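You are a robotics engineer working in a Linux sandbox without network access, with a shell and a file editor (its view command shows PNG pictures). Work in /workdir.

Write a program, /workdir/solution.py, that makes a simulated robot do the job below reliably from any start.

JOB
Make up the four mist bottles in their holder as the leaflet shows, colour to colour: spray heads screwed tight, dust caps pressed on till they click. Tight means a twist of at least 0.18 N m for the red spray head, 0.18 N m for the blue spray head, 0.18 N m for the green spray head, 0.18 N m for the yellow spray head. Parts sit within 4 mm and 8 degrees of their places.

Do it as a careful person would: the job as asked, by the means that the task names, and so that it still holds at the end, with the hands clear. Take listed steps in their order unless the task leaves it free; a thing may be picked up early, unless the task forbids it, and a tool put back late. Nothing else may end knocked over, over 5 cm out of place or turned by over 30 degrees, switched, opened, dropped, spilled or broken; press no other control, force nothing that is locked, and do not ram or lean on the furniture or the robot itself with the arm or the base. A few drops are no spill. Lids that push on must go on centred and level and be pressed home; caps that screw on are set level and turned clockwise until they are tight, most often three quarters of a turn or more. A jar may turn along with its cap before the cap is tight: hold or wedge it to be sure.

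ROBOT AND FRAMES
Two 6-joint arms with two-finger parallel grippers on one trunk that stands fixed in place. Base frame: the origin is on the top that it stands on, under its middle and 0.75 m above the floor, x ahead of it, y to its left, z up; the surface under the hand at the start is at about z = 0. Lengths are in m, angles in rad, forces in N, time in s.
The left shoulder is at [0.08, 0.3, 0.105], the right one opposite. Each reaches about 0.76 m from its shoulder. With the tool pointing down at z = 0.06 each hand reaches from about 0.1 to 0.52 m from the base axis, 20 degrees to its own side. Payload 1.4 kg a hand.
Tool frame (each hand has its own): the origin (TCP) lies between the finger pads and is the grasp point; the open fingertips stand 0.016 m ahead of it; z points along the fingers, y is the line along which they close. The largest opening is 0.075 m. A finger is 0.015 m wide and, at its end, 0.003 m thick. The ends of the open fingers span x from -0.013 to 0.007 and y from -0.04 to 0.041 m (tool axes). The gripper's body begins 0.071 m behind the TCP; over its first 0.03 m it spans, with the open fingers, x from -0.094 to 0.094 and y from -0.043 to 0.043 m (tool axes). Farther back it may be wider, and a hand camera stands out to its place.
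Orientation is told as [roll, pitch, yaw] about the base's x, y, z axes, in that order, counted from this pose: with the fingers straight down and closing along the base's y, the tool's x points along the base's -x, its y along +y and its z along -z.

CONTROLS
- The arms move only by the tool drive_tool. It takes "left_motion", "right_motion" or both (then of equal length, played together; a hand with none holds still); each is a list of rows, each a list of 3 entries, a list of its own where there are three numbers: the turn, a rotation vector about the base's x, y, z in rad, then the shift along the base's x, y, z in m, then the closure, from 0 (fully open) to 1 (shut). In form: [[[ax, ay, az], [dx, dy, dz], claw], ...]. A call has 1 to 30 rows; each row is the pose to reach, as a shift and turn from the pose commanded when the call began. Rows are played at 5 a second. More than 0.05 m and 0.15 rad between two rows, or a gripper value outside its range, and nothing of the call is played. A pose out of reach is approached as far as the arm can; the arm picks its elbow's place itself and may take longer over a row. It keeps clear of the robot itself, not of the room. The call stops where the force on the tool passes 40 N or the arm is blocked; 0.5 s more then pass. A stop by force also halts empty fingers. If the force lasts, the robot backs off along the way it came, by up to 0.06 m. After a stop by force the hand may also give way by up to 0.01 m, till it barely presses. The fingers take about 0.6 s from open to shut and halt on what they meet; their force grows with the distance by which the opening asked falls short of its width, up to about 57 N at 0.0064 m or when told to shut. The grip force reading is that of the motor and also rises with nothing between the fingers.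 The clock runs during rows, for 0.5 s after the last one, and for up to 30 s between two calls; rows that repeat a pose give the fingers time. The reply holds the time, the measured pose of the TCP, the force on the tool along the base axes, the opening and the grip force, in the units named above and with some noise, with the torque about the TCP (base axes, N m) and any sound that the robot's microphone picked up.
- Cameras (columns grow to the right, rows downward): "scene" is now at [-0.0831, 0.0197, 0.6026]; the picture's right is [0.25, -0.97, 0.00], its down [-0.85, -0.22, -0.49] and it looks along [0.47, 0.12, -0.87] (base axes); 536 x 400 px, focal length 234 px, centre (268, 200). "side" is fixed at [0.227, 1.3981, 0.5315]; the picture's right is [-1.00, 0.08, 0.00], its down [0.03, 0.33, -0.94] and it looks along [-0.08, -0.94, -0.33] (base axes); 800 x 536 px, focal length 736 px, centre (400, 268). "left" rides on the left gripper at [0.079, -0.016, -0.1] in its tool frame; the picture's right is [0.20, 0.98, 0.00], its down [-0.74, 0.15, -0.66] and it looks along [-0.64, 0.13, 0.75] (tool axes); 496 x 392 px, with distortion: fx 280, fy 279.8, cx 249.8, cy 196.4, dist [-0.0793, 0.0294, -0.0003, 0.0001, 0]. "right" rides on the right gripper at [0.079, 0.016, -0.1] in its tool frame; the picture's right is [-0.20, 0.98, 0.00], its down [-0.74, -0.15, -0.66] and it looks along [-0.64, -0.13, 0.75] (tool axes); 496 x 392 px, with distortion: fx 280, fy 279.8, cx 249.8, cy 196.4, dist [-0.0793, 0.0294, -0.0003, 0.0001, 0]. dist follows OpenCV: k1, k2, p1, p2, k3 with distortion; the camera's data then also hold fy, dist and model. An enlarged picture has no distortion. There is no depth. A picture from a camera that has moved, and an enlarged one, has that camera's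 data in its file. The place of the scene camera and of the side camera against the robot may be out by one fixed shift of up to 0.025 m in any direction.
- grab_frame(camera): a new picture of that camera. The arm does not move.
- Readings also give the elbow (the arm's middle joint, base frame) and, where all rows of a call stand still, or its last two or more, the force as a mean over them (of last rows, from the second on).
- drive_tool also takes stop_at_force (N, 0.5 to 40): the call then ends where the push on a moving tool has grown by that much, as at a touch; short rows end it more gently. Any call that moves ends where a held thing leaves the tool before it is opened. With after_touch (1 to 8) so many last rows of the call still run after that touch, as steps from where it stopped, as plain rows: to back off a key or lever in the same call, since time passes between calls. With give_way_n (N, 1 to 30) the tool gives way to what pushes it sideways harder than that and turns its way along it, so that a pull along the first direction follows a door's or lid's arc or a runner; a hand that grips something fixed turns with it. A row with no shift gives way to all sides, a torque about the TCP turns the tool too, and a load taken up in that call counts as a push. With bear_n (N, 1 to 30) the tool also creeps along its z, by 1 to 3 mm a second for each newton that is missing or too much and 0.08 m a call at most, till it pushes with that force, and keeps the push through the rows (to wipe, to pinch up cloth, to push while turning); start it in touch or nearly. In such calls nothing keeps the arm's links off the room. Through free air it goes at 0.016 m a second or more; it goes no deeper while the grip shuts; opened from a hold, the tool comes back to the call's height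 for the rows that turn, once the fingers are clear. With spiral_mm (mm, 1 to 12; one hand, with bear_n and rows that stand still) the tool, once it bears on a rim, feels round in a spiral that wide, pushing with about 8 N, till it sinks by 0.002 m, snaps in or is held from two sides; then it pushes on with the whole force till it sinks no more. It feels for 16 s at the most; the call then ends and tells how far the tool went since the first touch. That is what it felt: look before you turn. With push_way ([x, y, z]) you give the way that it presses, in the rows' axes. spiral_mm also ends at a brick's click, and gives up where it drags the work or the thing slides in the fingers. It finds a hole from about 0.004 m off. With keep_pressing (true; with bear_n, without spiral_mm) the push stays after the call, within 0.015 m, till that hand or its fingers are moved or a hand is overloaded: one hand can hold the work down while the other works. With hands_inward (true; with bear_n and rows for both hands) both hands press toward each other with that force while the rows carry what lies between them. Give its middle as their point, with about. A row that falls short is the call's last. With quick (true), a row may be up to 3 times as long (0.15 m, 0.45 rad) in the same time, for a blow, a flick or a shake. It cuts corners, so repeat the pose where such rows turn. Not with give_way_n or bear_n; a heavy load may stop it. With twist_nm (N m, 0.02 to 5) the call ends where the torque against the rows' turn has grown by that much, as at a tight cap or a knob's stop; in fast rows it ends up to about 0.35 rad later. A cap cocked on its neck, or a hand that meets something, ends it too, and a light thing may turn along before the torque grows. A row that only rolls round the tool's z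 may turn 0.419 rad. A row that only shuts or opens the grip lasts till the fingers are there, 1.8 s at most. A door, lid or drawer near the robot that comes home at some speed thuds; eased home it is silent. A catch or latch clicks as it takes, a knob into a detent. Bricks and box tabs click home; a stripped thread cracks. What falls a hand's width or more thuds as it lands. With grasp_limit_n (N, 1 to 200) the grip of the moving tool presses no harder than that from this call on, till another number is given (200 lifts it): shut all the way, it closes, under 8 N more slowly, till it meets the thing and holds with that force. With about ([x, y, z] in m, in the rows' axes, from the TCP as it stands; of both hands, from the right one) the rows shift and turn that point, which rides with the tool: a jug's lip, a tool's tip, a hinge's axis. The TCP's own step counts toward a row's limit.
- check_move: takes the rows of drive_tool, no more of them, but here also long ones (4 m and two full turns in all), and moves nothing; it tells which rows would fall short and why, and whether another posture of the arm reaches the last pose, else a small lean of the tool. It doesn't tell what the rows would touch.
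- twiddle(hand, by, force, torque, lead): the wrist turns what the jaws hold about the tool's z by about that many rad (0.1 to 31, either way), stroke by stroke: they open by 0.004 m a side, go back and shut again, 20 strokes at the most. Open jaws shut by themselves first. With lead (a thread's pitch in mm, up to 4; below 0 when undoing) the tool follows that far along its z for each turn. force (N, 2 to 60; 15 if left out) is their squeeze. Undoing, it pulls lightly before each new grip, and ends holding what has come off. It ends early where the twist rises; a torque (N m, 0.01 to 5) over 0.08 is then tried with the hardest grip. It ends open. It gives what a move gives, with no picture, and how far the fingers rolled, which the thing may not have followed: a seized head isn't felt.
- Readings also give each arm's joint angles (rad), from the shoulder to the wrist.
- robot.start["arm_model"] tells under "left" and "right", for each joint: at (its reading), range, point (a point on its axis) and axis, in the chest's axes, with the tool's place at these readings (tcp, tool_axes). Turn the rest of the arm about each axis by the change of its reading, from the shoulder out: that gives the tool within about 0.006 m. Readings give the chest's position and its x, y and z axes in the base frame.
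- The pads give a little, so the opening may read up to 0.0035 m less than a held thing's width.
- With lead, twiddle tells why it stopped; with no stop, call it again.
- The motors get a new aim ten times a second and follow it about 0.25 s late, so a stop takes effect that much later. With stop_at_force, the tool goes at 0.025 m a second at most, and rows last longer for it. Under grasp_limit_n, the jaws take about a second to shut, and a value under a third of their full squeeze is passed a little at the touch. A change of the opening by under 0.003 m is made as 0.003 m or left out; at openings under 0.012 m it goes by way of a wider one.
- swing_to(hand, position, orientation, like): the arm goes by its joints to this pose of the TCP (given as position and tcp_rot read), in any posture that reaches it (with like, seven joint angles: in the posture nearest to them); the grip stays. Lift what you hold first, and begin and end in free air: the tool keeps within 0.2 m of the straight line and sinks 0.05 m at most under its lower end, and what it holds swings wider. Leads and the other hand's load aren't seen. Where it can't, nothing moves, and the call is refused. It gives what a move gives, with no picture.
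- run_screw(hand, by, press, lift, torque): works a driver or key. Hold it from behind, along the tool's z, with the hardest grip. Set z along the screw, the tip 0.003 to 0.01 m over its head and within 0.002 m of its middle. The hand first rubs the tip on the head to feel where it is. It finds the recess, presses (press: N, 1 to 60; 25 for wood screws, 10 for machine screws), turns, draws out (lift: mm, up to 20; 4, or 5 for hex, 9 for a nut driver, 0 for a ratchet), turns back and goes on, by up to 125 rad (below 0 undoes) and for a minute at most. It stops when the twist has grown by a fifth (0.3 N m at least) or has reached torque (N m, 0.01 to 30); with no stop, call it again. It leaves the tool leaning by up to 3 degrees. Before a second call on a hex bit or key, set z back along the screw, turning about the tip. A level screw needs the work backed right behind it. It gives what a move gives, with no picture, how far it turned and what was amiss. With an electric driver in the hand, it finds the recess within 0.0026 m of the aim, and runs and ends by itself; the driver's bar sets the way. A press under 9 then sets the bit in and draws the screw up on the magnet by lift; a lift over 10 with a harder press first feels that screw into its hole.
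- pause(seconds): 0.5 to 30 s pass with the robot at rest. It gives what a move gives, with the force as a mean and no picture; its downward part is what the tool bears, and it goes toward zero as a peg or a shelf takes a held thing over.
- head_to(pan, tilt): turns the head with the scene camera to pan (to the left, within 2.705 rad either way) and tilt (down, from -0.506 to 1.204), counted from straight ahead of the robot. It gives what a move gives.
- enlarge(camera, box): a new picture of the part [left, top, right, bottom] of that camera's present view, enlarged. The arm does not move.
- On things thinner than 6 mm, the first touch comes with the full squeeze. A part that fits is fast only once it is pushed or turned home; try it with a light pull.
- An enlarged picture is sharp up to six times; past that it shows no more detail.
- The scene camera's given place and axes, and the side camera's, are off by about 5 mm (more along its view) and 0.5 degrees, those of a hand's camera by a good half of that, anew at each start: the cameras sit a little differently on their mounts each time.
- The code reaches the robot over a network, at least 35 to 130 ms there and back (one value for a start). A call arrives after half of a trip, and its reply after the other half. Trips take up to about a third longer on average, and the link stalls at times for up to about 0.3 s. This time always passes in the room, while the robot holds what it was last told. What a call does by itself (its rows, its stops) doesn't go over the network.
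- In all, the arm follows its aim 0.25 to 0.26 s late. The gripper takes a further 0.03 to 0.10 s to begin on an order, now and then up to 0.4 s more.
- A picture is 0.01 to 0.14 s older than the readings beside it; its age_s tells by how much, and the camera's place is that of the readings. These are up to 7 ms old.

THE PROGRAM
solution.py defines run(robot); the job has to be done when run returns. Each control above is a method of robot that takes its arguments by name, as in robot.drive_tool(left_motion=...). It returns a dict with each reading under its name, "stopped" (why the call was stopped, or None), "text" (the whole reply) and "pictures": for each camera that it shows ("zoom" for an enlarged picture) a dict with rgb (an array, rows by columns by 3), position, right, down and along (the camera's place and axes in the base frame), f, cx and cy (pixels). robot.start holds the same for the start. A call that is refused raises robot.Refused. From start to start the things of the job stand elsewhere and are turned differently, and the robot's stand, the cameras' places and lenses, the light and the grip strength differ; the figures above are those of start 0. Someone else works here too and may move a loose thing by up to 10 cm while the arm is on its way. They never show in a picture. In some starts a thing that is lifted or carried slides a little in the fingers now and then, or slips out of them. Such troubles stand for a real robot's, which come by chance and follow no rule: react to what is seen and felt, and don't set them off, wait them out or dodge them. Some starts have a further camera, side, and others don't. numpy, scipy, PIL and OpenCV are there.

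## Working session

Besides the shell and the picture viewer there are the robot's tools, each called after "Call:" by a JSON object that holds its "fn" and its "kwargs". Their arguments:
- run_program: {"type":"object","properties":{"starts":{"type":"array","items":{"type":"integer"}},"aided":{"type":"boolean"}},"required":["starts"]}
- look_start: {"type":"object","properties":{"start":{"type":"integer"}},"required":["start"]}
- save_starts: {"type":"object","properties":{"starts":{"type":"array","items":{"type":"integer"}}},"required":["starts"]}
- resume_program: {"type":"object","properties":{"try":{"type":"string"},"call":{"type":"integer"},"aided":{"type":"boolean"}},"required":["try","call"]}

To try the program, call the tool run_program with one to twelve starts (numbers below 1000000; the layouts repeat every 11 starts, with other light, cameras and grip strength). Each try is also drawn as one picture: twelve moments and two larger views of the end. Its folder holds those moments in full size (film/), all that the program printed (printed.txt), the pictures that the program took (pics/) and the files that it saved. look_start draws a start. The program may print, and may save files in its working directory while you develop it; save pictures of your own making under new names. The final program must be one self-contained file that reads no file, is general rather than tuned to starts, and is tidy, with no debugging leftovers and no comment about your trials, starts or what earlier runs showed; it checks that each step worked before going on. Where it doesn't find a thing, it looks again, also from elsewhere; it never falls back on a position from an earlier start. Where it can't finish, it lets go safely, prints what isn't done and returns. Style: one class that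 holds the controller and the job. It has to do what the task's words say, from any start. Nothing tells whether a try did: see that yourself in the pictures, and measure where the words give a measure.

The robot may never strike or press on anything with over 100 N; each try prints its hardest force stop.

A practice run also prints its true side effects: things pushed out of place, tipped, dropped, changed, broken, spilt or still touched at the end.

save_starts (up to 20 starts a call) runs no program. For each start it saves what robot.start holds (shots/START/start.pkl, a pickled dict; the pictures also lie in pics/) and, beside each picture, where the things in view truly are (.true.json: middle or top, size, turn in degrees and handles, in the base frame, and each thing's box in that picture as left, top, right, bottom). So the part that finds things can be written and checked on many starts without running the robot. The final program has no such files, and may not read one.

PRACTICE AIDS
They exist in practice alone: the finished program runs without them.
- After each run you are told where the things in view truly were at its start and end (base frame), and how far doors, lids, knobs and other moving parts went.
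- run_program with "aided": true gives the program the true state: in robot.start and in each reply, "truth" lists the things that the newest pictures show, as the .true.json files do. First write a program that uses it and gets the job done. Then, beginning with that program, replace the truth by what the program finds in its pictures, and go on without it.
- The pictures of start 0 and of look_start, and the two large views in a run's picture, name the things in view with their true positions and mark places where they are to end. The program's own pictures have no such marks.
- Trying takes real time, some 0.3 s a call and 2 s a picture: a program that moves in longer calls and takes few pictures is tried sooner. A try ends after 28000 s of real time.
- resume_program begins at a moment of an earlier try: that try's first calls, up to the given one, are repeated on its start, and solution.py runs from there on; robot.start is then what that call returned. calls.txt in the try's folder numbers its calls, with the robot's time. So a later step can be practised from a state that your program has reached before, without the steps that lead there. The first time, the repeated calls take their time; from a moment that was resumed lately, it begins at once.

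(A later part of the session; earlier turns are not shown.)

```bash
cd /workdir/dev; python lay.py; cat modelfit.py; cat cal4.py; cat e12.py | tail -70
```

```text
from blobfit import *
D=pickle.load(open('D.pkl','rb'))
AX=[np.array(v,float) for v in([0,0,1],[0,1,0],[0,1,0],[0,1,0],[1,0,0],[0,0,1])]
def grav(h,a):
    P,R=chain(h,a);ms=[(1.5,(P[1]+P[2])/2,1),(1.0,(P[2]+P[3])/2,2),(0.45,(P[3]+P[4])/2,3),(0.35,P[4],4),(0.7,P[4]+R[5]@[0.005,0,0.07],5)]
    return np.array([sum((R[j]@AX[j])@np.cross(c-P[j],[0,0,-9.81*m]) for m,c,k in ms if k>=j) for j in range(6)])
def model(h,a,st,p,x,kind):
    P0,R0=np.array(st[h+'_position']),rpy2R(st[h+'_tcp_rot'])
    mp=R0.T@(p['position']-P0);mR=R0.T@camR(p)
    dq=x['off']+x['comp']*grav(h,a)+x['gain']*a+x['back']*np.tanh(grav(h,a)/0.1)+x['s']*np.sin(a)+x['c']*np.cos(a)
    P,R=fk(h,a+dq);Pn,Rn=fk(h,a);dR=R@Rn.T;P=P0+P-Pn;R=dR@R0
    b=np.array([0.06,0.3*SIDE[h],0]);B=rotmat(x['base'][3:]);P=b+B@(P-b)+x['base'][:3];R=B@R
    return P+R@(mp+x['cam'][:3]),R@rotmat(x['cam'][3:])@mR
SIG={'off':0.03,'comp':0.01,'gain':0.02,'back':0.01,'s':0.02,'c':0.02,'base':np.array([.005]*3+[.02]*3),'cam':np.array([.003]*3+[.005]*3)}
def fit(h,use,DD,verbose=True):
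    def unpack(v):
        x={k:np.zeros(6) for k in SIG}
        for i,k in enumerate(use):x[k]=v[6*i:6*i+6]*SIG[k]
        return x
    def res(v):
        x=unpack(v);o=[v*0.3]
        for hh,a,st,p,X,U in DD:
            if hh==h:o.append((proj(p,*model(h,a,st,p,x,0),X)-U).ravel())
        return np.concatenate(o)
    s=least_squares(res,np.zeros(6*len(use)),loss='soft_l1');x=unpack(s.x)
    print(h,use,'rms px',np.sqrt((s.fun[len(s.x):]**2).mean()).round(2),len(s.fun)-len(s.x))
    if verbose:
        for k in use:print('   ',k,np.round(x[k]*1e3,1))
    return x
if __name__=='__main__':
  for h in SIDE:
    for use in (['off','cam'],['off','cam','comp'],['off','cam','base'],['off','cam','gain'],['off','cam','s','c'],['off','cam','comp','base']):
        fit(h,use,D)
CAL={'left': {'off': [-0.0135, -0.03316, -0.00931, -0.03305, 0.00929, -0.04711], 'comp': [-0.0, 0.00273, 0.00496, -0.0087, 0.02368, 0.00841], 'cam': [-0.00199, -0.00044, -0.00522, 0.00403, 0.00511, -0.00092]}, 'right': {'off': [-0.00529, 0.01909, -0.05822, 0.04714, 0.02603, 0.00522], 'comp': [0.0, -0.00073, 0.00732, 0.00567, 0.00247, 0.0028], 'cam': [-0.00115, 0.00133, 0.01206, 0.00753, -0.01033, -0.00052]}}
CAMS={'scene': ([-0.0813, 0.0079, 0.6023], [[0.0998, -0.8713, 0.4805], [-0.995, -0.0874, 0.0482], [0.0, -0.4829, -0.8757]], 271.8, 268.0, 200.0, (400, 536)), 'right': ([0.0782, 0.0167, -0.0997], [[-0.203, -0.7392, -0.6423], [0.9791, -0.1533, -0.1332], [0.0, -0.6559, 0.7549]], 280.0, 249.8, 196.4, (392, 496)), 'left': ([0.0784, -0.0171, -0.1], [[0.2031, -0.7392, -0.6421], [0.9791, 0.1528, 0.1338], [-0.001, -0.656, 0.7549]], 280.0, 249.8, 196.4, (392, 496)), 'side': ([-0.7464, 0.8337, 0.5086], [[-0.6743, -0.1994, 0.711], [-0.7384, 0.1821, -0.6493], [0.0, -0.9628, -0.2701]], 736.3, 400.0, 268.0, (536, 800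))}
K=np.array([80,80,80,10,10,10.0])
def jac(h,a,X):
    P,R=chain(h,a);ax=[R[j]@AX[j] for j in range(6)];return np.array([np.r_[np.cross(ax[j],X-P[j]),ax[j]] for j in range(6)]).T
def loaded(h,p,R,F,M=(0,0,0)):
    a=ik(h,p,R);return fk(h,a+jac(h,a,p).T@np.r_[F,M]/K)
def st(m,h,tag):
    T={t['name']:t for t in m.r.grab_frame(camera='scene')['truth']};a=T['red spray head'];b=T['red mist bottle'];c=T.get('red dust cap');p,R=m.pose(h);s=m.st;H=T['bottle holder']
    m.say(f'[{m.r._n}]',tag,np.round(p*1e3),round(np.degrees(R2rpy(R))[2]),s[h+'_force'],s[h+'_wrist_torque'],s[h+'_finger_gap'],'| head',*np.round(np.array(a['centre'])*1e3),a['tilt'],'bot',b['yaw'],'H',*H['centre'],H['yaw'],H['tilt'],'cap',c and c['centre'][2],[x[:70] for x in extra(m.last)]);return T
def run(robot):
    m=Mv(robot);h='right';p,R=m.pose(h);m.line(h,p-R[:,2]*0.03+Z*0.08,R);home(m,h)
    h='left';a0=az(h,NECK);p=np.array([0.275,0.165,0.150]);m.claw(h,0.05);m.goto(h,p+Z*0.06-rz(a0)@[0.02,0,0],tool(a0,0.35));m.line(h,p+Z*0.01,tool(a0,0));m.line(h,p,tool(a0,0))
    for F,tw in (([0,0,-26],0.15),([0,0,-26],0.2),([0,0,-26],0.25),([0,0,-26],0.3),([0,-6,-25],0.25),([0,-6,-25],0.35),([0,-9,-24],0.35),([0,-9,-24],0.5)):
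        F=np.array(F,float);m.line(h,p,tool(a0+0.5,0),hold=1,rstep=0.14);m.claw(h,0,200)
        q=p-Z*0.004
        m.play(h,[loaded(h,q,tool(a0+0.5,0),F*k/6) for k in range(1,7)],hold=2);st(m,h,f'press{F}')
        m.play(h,[loaded(h,q,tool(a0+0.5-0.05*k,0),F) for k in range(1,21)],twist_nm=tw);st(m,h,f' tw{tw}')
        a,R=m.pose(h);m.cmd[h]=m.rpose(h) if m.last['stopped'] else m.cmd[h]
        if not m.last['stopped']: m.play(h,[loaded(h,q,tool(a0-0.5,0),F*k/4) for k in (3,2,1,0)],hold=1)
        else: m.play(h,[(a,R)],hold=1)
        st(m,h,' rel');m.claw(h,0.05)
    m.line(h,p,tool(a0,0),rstep=0.14);R=tool(a0,0.4);m.line(h,p+Z*0.06,R);m.claw(h,0)
    T=st(m,h,'above');c=np.array(T['red dust cap']['centre'])+Z*0.015;q=c-R@[0,0,0.016]+Z*0.002;m.line(h,q,R,hold=1,step=0.005);st(m,h,'touch');m.zoom(h,c,0.07,'cap press')
    for f in (3,6,9,12,15,18,22,26):
        m.play(h,[loaded(h,q-Z*0.002,R,[0,0,-f])],hold=2);st(m,h,f'cap{f}')
    m.play(h,[loaded(h,q,R,[0,0,-f]) for f in (20,15,10,5,0)]);m.line(h,q+Z*0.04,R);st(m,h,'end');m.zoom(h,c,0.07,'cap done')
```

View /tmp/g.png

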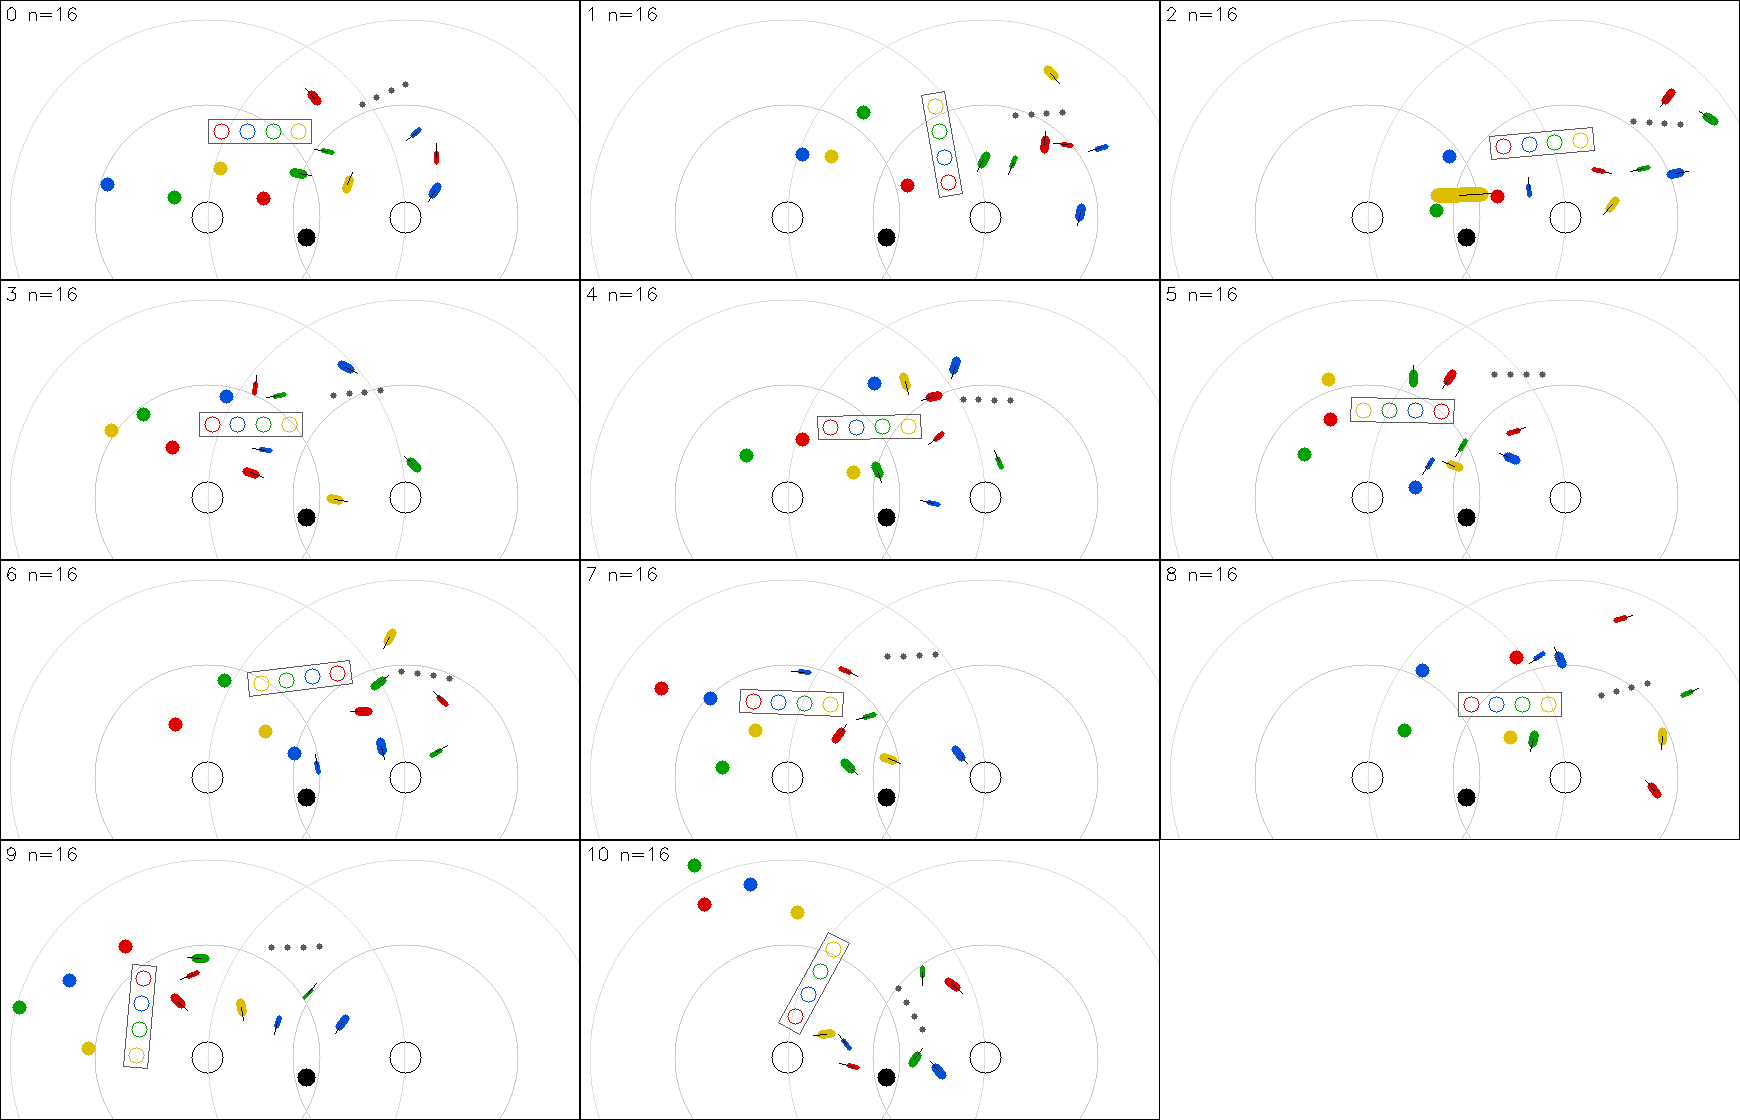

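```bash
cd /workdir/dev; cat > /tmp/v.py <<'E'
import pickle,cv2,numpy as np,sys
V=pickle.load(open('/workdir/runs/022_start32/views.pkl','rb'))
print(len(V),[ (i,v[0],v[1]) for i,v in enumerate(V) if v[1] not in('tile','cal')])
ims=[V[i][3]['rgb'] for i in (0,7,14)]
print(V[1][3]['rgb'].shape,{k:v for k,v in V[1][3].items() if k!='rgb'})
cv2.imwrite('/tmp/a.png',np.hstack(ims)[...,::-1])
ims=[V[i][3]['rgb'] for i in (8,10,12,9,11,13)]
cv2.imwrite('/tmp/b.png',np.vstack([np.hstack(ims[:3]),np.hstack(ims[3:])])[...,::-1])
ims=[V[i][3]['rgb'] for i in (21,24,27,30,33,36,39,42,43,45,47,52)]
cv2.imwrite('/tmp/c.png',np.vstack([np.hstack(ims[4*k:4*k+4]) for k in range(3)])[...,::-1])
E
python /tmp/v.py
```

```text
77 [(0, 'scene', 'wide'), (7, 'scene', 'wide'), (14, 'scene', 'wide'), (43, 'left', 'fingers'), (44, 'left', 'fingers'), (45, 'left', 'fingers'), (46, 'left', 'fingers'), (47, 'left', 'fingers'), (48, 'left', 'fingers'), (71, 'right', 'fingers'), (72, 'right', 'fingers'), (73, 'right', 'fingers'), (74, 'right', 'fingers'), (75, 'right', 'fingers'), (76, 'right', 'fingers')]
(400, 536, 3) {'position': array([-0.0947,  0.0611,  0.6123]), 'right': array([ 0.683 , -0.7304,  0.    ]), 'down': array([-0.5932, -0.5548, -0.5833]), 'along': array([ 0.4261,  0.3985, -0.8122]), 'f': 517.0, 'cx': 665.0, 'cy': 347.6, 'age_s': 0.026}
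```

View /tmp/a.png

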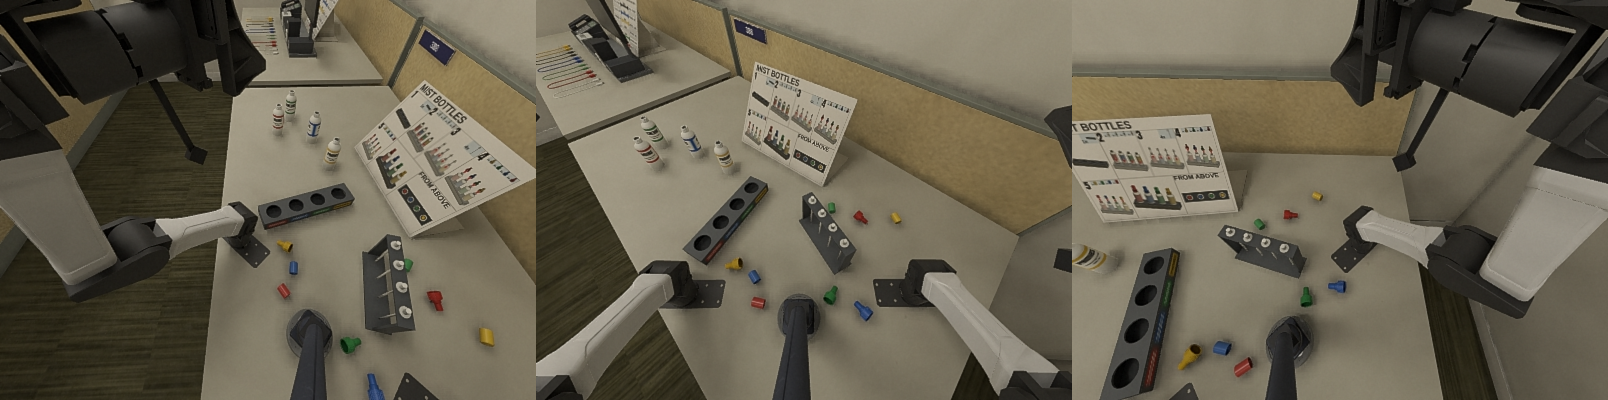

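View /tmp/b.png

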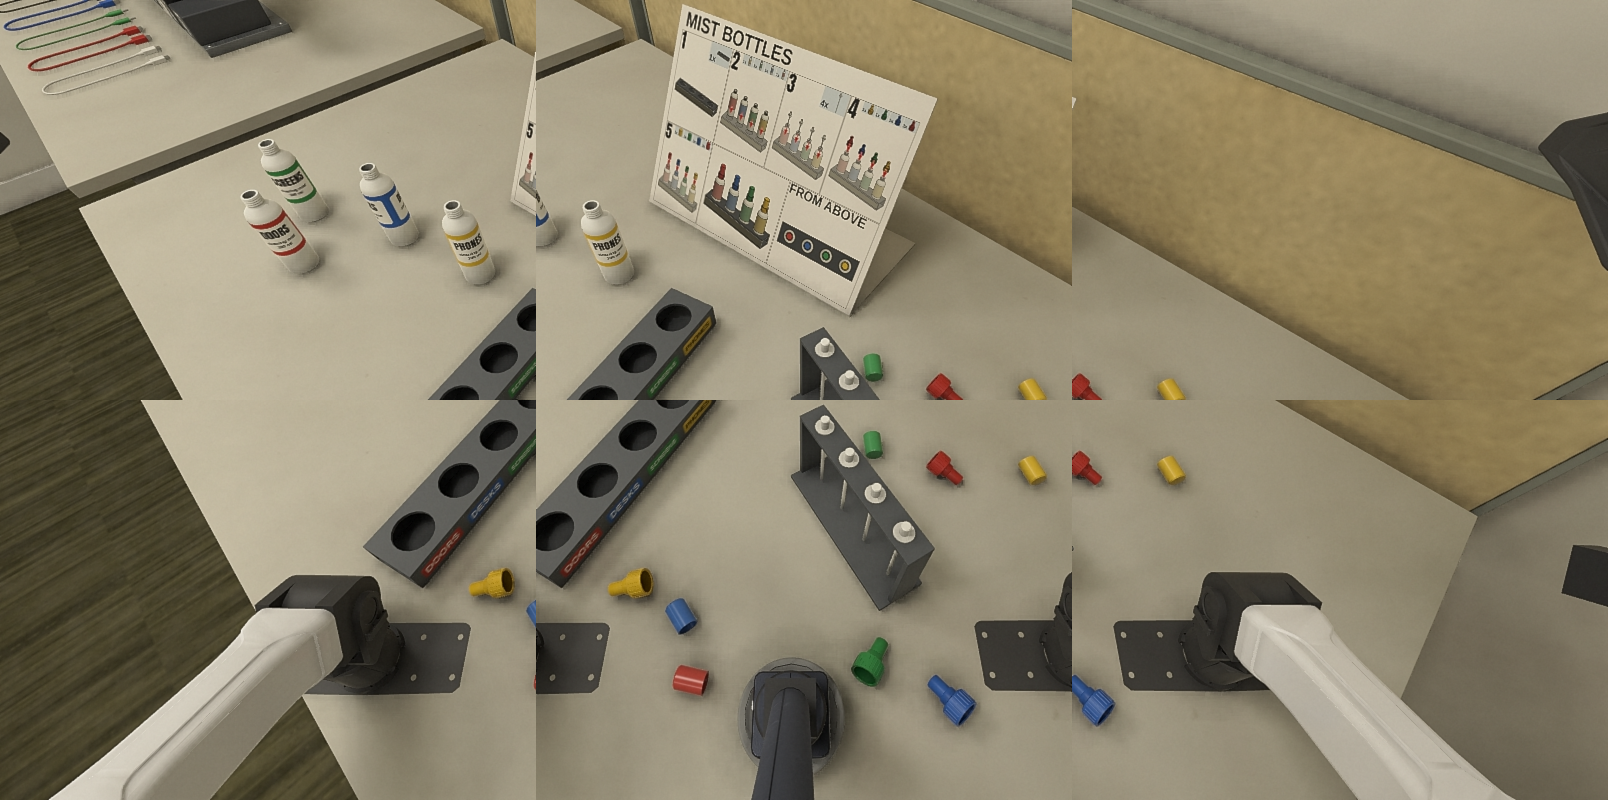

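View /tmp/c.png

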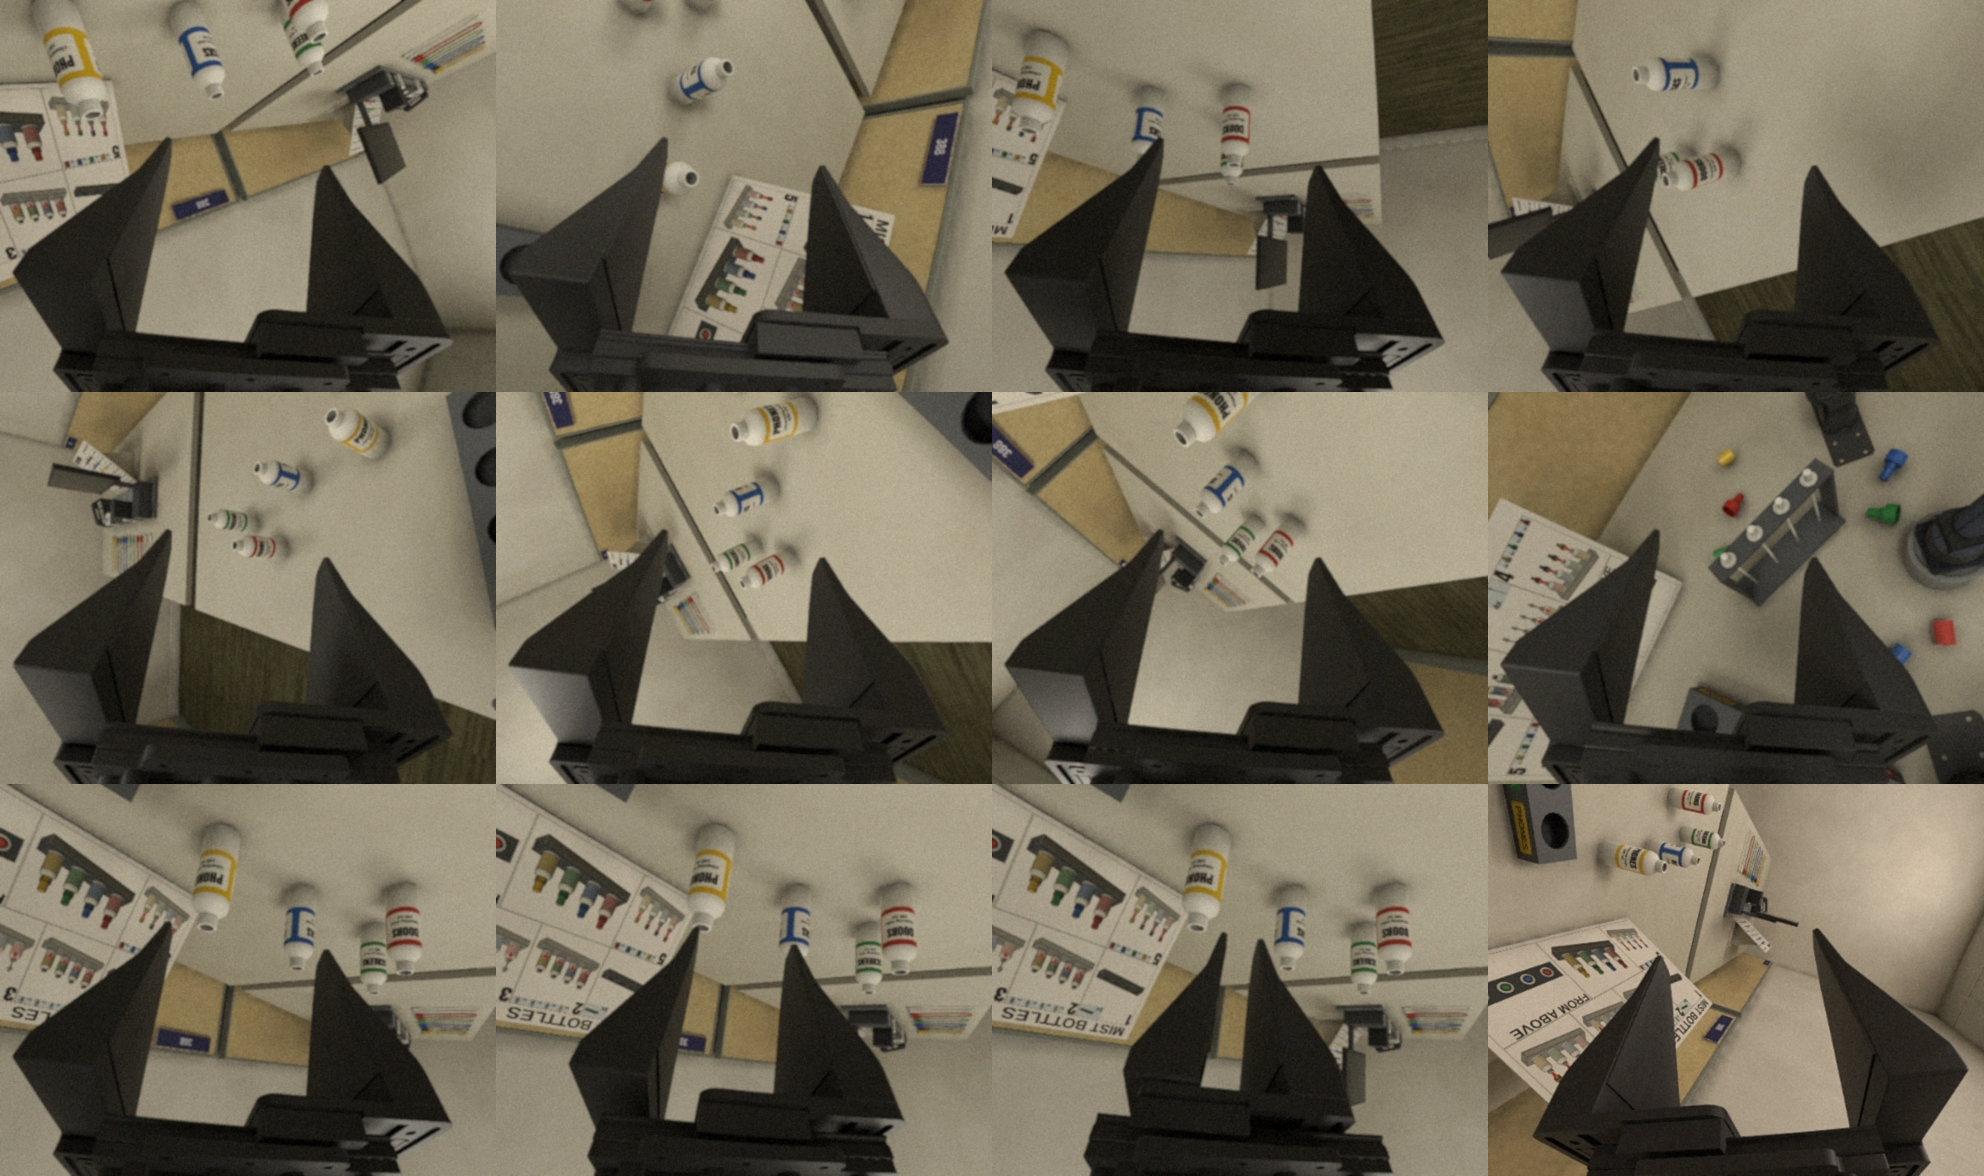

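```bash
cd /workdir/dev; cat > /tmp/v.py <<'E'
import pickle,cv2,numpy as np,sys,glob
for r in ('006','009','011','015','016','017','019','020'):
    try:V=pickle.load(open(f'/workdir/runs/{r}_start4/views.pkl','rb'))
    except Exception as e: print(r,e);continue
    print(r,[(i,v[0][0],v[1],int(v[3]['f'])) for i,v in enumerate(V)])
V=pickle.load(open('/workdir/runs/022_start32/views.pkl','rb'))
for i in range(43,49): p=V[i][3];print(p['position'],p['right'],p['along'],p['f'],p['cx'],p['cy'],p['rgb'].shape,V[i][2]['left_position'],V[i][2]['left_finger_gap'])
E
python /tmp/v.py
```

```text
006 [(0, 'l', 'gap0.075', 280), (1, 'r', 'gap0.075', 280), (2, 'l', 'gapz0.075', 538), (3, 'l', 'gap0.04', 280), (4, 'r', 'gap0.04', 280), (5, 'l', 'gapz0.04', 538), (6, 'l', 'gap0.02', 280), (7, 'r', 'gap0.02', 280), (8, 'l', 'gapz0.02', 538), (9, 'l', 'gap0.0', 280), (10, 'r', 'gap0.0', 280), (11, 'l', 'gapz0.0', 538), (12, 's', 'grip0', 836), (13, 's', 'grip0', 2485), (14, 's', 'grip0', 1583), (15, 's', 'grip1', 836), (16, 's', 'grip1', 2485), (17, 's', 'grip1', 1583), (18, 's', 'red mist bottle', 4243), (19, 's', 'red mist bottle', 1583), (20, 's', 'yellow mist bottle', 4337), (21, 's', 'yellow mist bottle', 1533), (22, 's', 'red spray head', 1598), (23, 's', 'red dust cap', 1598), (24, 's', 'blue dust cap', 1598), (25, 's', 'green spray head', 1598), (26, 's', 'yellow spray head', 1583), (27, 's', 'holder', 1076), (28, 's', 'rack', 1300), (29, 'l', '', 280), (30, 'r', '', 280), (31, 'r', 'rack', 1464), (32, 'r', 'rack', 581), (33, 'r', '', 280), (34, 'r', 'rack', 1559)]
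009 [(0, 'l', 'bottle open', 280), (1, 'l', 'bottle grip', 280), (2, 'l', 'bottle over', 280), (3, 'r', 'tube open', 280), (4, 'r', 'tube grip', 280), (5, 's', 'tube grip', 1583), (6, 'r', 'tube lift', 280), (7, 's', 'tube lift', 1325), (8, 'r', 'tube over', 280), (9, 's', 'tube over', 1359), (10, 's', 'tube over', 4148), (11, 'r', 'tube in', 280), (12, 'r', 'tube done', 280), (13, 'r', 'neck', 1302)]
011 [(0, 'r', 'head above', 280), (1, 'r', 'head above', 280), (2, 'r', 'head open', 280), (3, 'r', 'head grip', 280), (4, 'r', 'head lift', 280), (5, 'r', 'inhand', 787), (6, 'r', 'head over', 280), (7, 'r', 'head over', 524), (8, 'r', 'head on', 662), (9, 'r', 'head left', 867)]
015 [(0, 'l', '', 280), (1, 'l', '', 726)]
016 [(0, 'r', 'cap above', 280), (1, 'r', 'cap open', 280), (2, 'r', 'inhand', 806), (3, 'r', 'cap over', 523)]
017 [(0, 'l', 'collar lift', 280), (1, 'r', 'before hold', 280), (2, 'r', 'at hold', 280), (3, 'r', 'tight', 829)]
019 [(0, 'r', 'cap above', 280), (1, 'r', 'cap open', 280), (2, 'r', 'inhand', 806), (3, 'r', 'cap over', 498), (4, 's', 'cap over', 1598), (5, 'r', 'cap on', 686), (6, 'r', 'cap left', 839)]
020 [(0, 'l', 'cap press', 756), (1, 'l', 'cap done', 846)]
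[0.1995 0.2817 0.2751] [-0.1717  0.9791 -0.1094] [ 0.939   0.1291 -0.3189] 280.0 249.8 196.4 (392, 496, 3) [0.3191, 0.2987, 0.2297] 0.075
[0.1996 0.2817 0.2751] [-0.1717  0.9791 -0.1094] [ 0.939   0.1291 -0.3189] 514.7 228.1 162.8 (388, 496, 3) [0.3191, 0.2987, 0.2297] 0.075
[0.1989 0.2821 0.2748] [-0.1713  0.9794 -0.1072] [ 0.9394  0.1296 -0.3174] 280.0 249.8 196.4 (392, 496, 3) [0.3185, 0.2989, 0.2295] 0.045
[0.1989 0.2821 0.2748] [-0.1713  0.9794 -0.1072] [ 0.9394  0.1296 -0.3175] 514.7 228.1 162.8 (388, 496, 3) [0.3185, 0.2989, 0.2295] 0.045
[0.1989 0.2826 0.2751] [-0.1732  0.979  -0.1075] [ 0.9387  0.131  -0.3187] 280.0 249.8 196.4 (392, 496, 3) [0.3183, 0.2997, 0.2295] 0.015
[0.1989 0.2826 0.2751] [-0.1732  0.979  -0.1075] [ 0.9387  0.1311 -0.3187] 514.7 228.1 162.8 (388, 496, 3) [0.3183, 0.2997, 0.2295] 0.015
```

```bash
cd /workdir/dev; cat > /tmp/v.py <<'E'
import pickle,cv2,numpy as np,sys,glob
def L(r): return pickle.load(open(f'/workdir/runs/{r}_start4/views.pkl','rb'))
def tile(ims,n,w=496,h=400):
    o=[]
    for im in ims:
        c=np.zeros((h,w,3),np.uint8);a=im[:h,max(0,(im.shape[1]-w)//2):][:,:w];c[:a.shape[0],:a.shape[1]]=a;o.append(c)
    while len(o)%n:o.append(o[0]*0)
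    return np.vstack([np.hstack(o[k:k+n]) for k in range(0,len(o),n)])[...,::-1]
g=lambda r,*i:[L(r)[k][3]['rgb'] for k in i]
cv2.imwrite('/tmp/a.png',tile(g('006',18,20,22,23,28,31,34,27)+g('009',7,9,10,13),4))
cv2.imwrite('/tmp/b.png',tile(g('009',0,2,3,8)+g('011',2,5,7,9)+g('019',1,3,6)+g('020',1),4))
E
python /tmp/v.py
```

```text
(no output)
```

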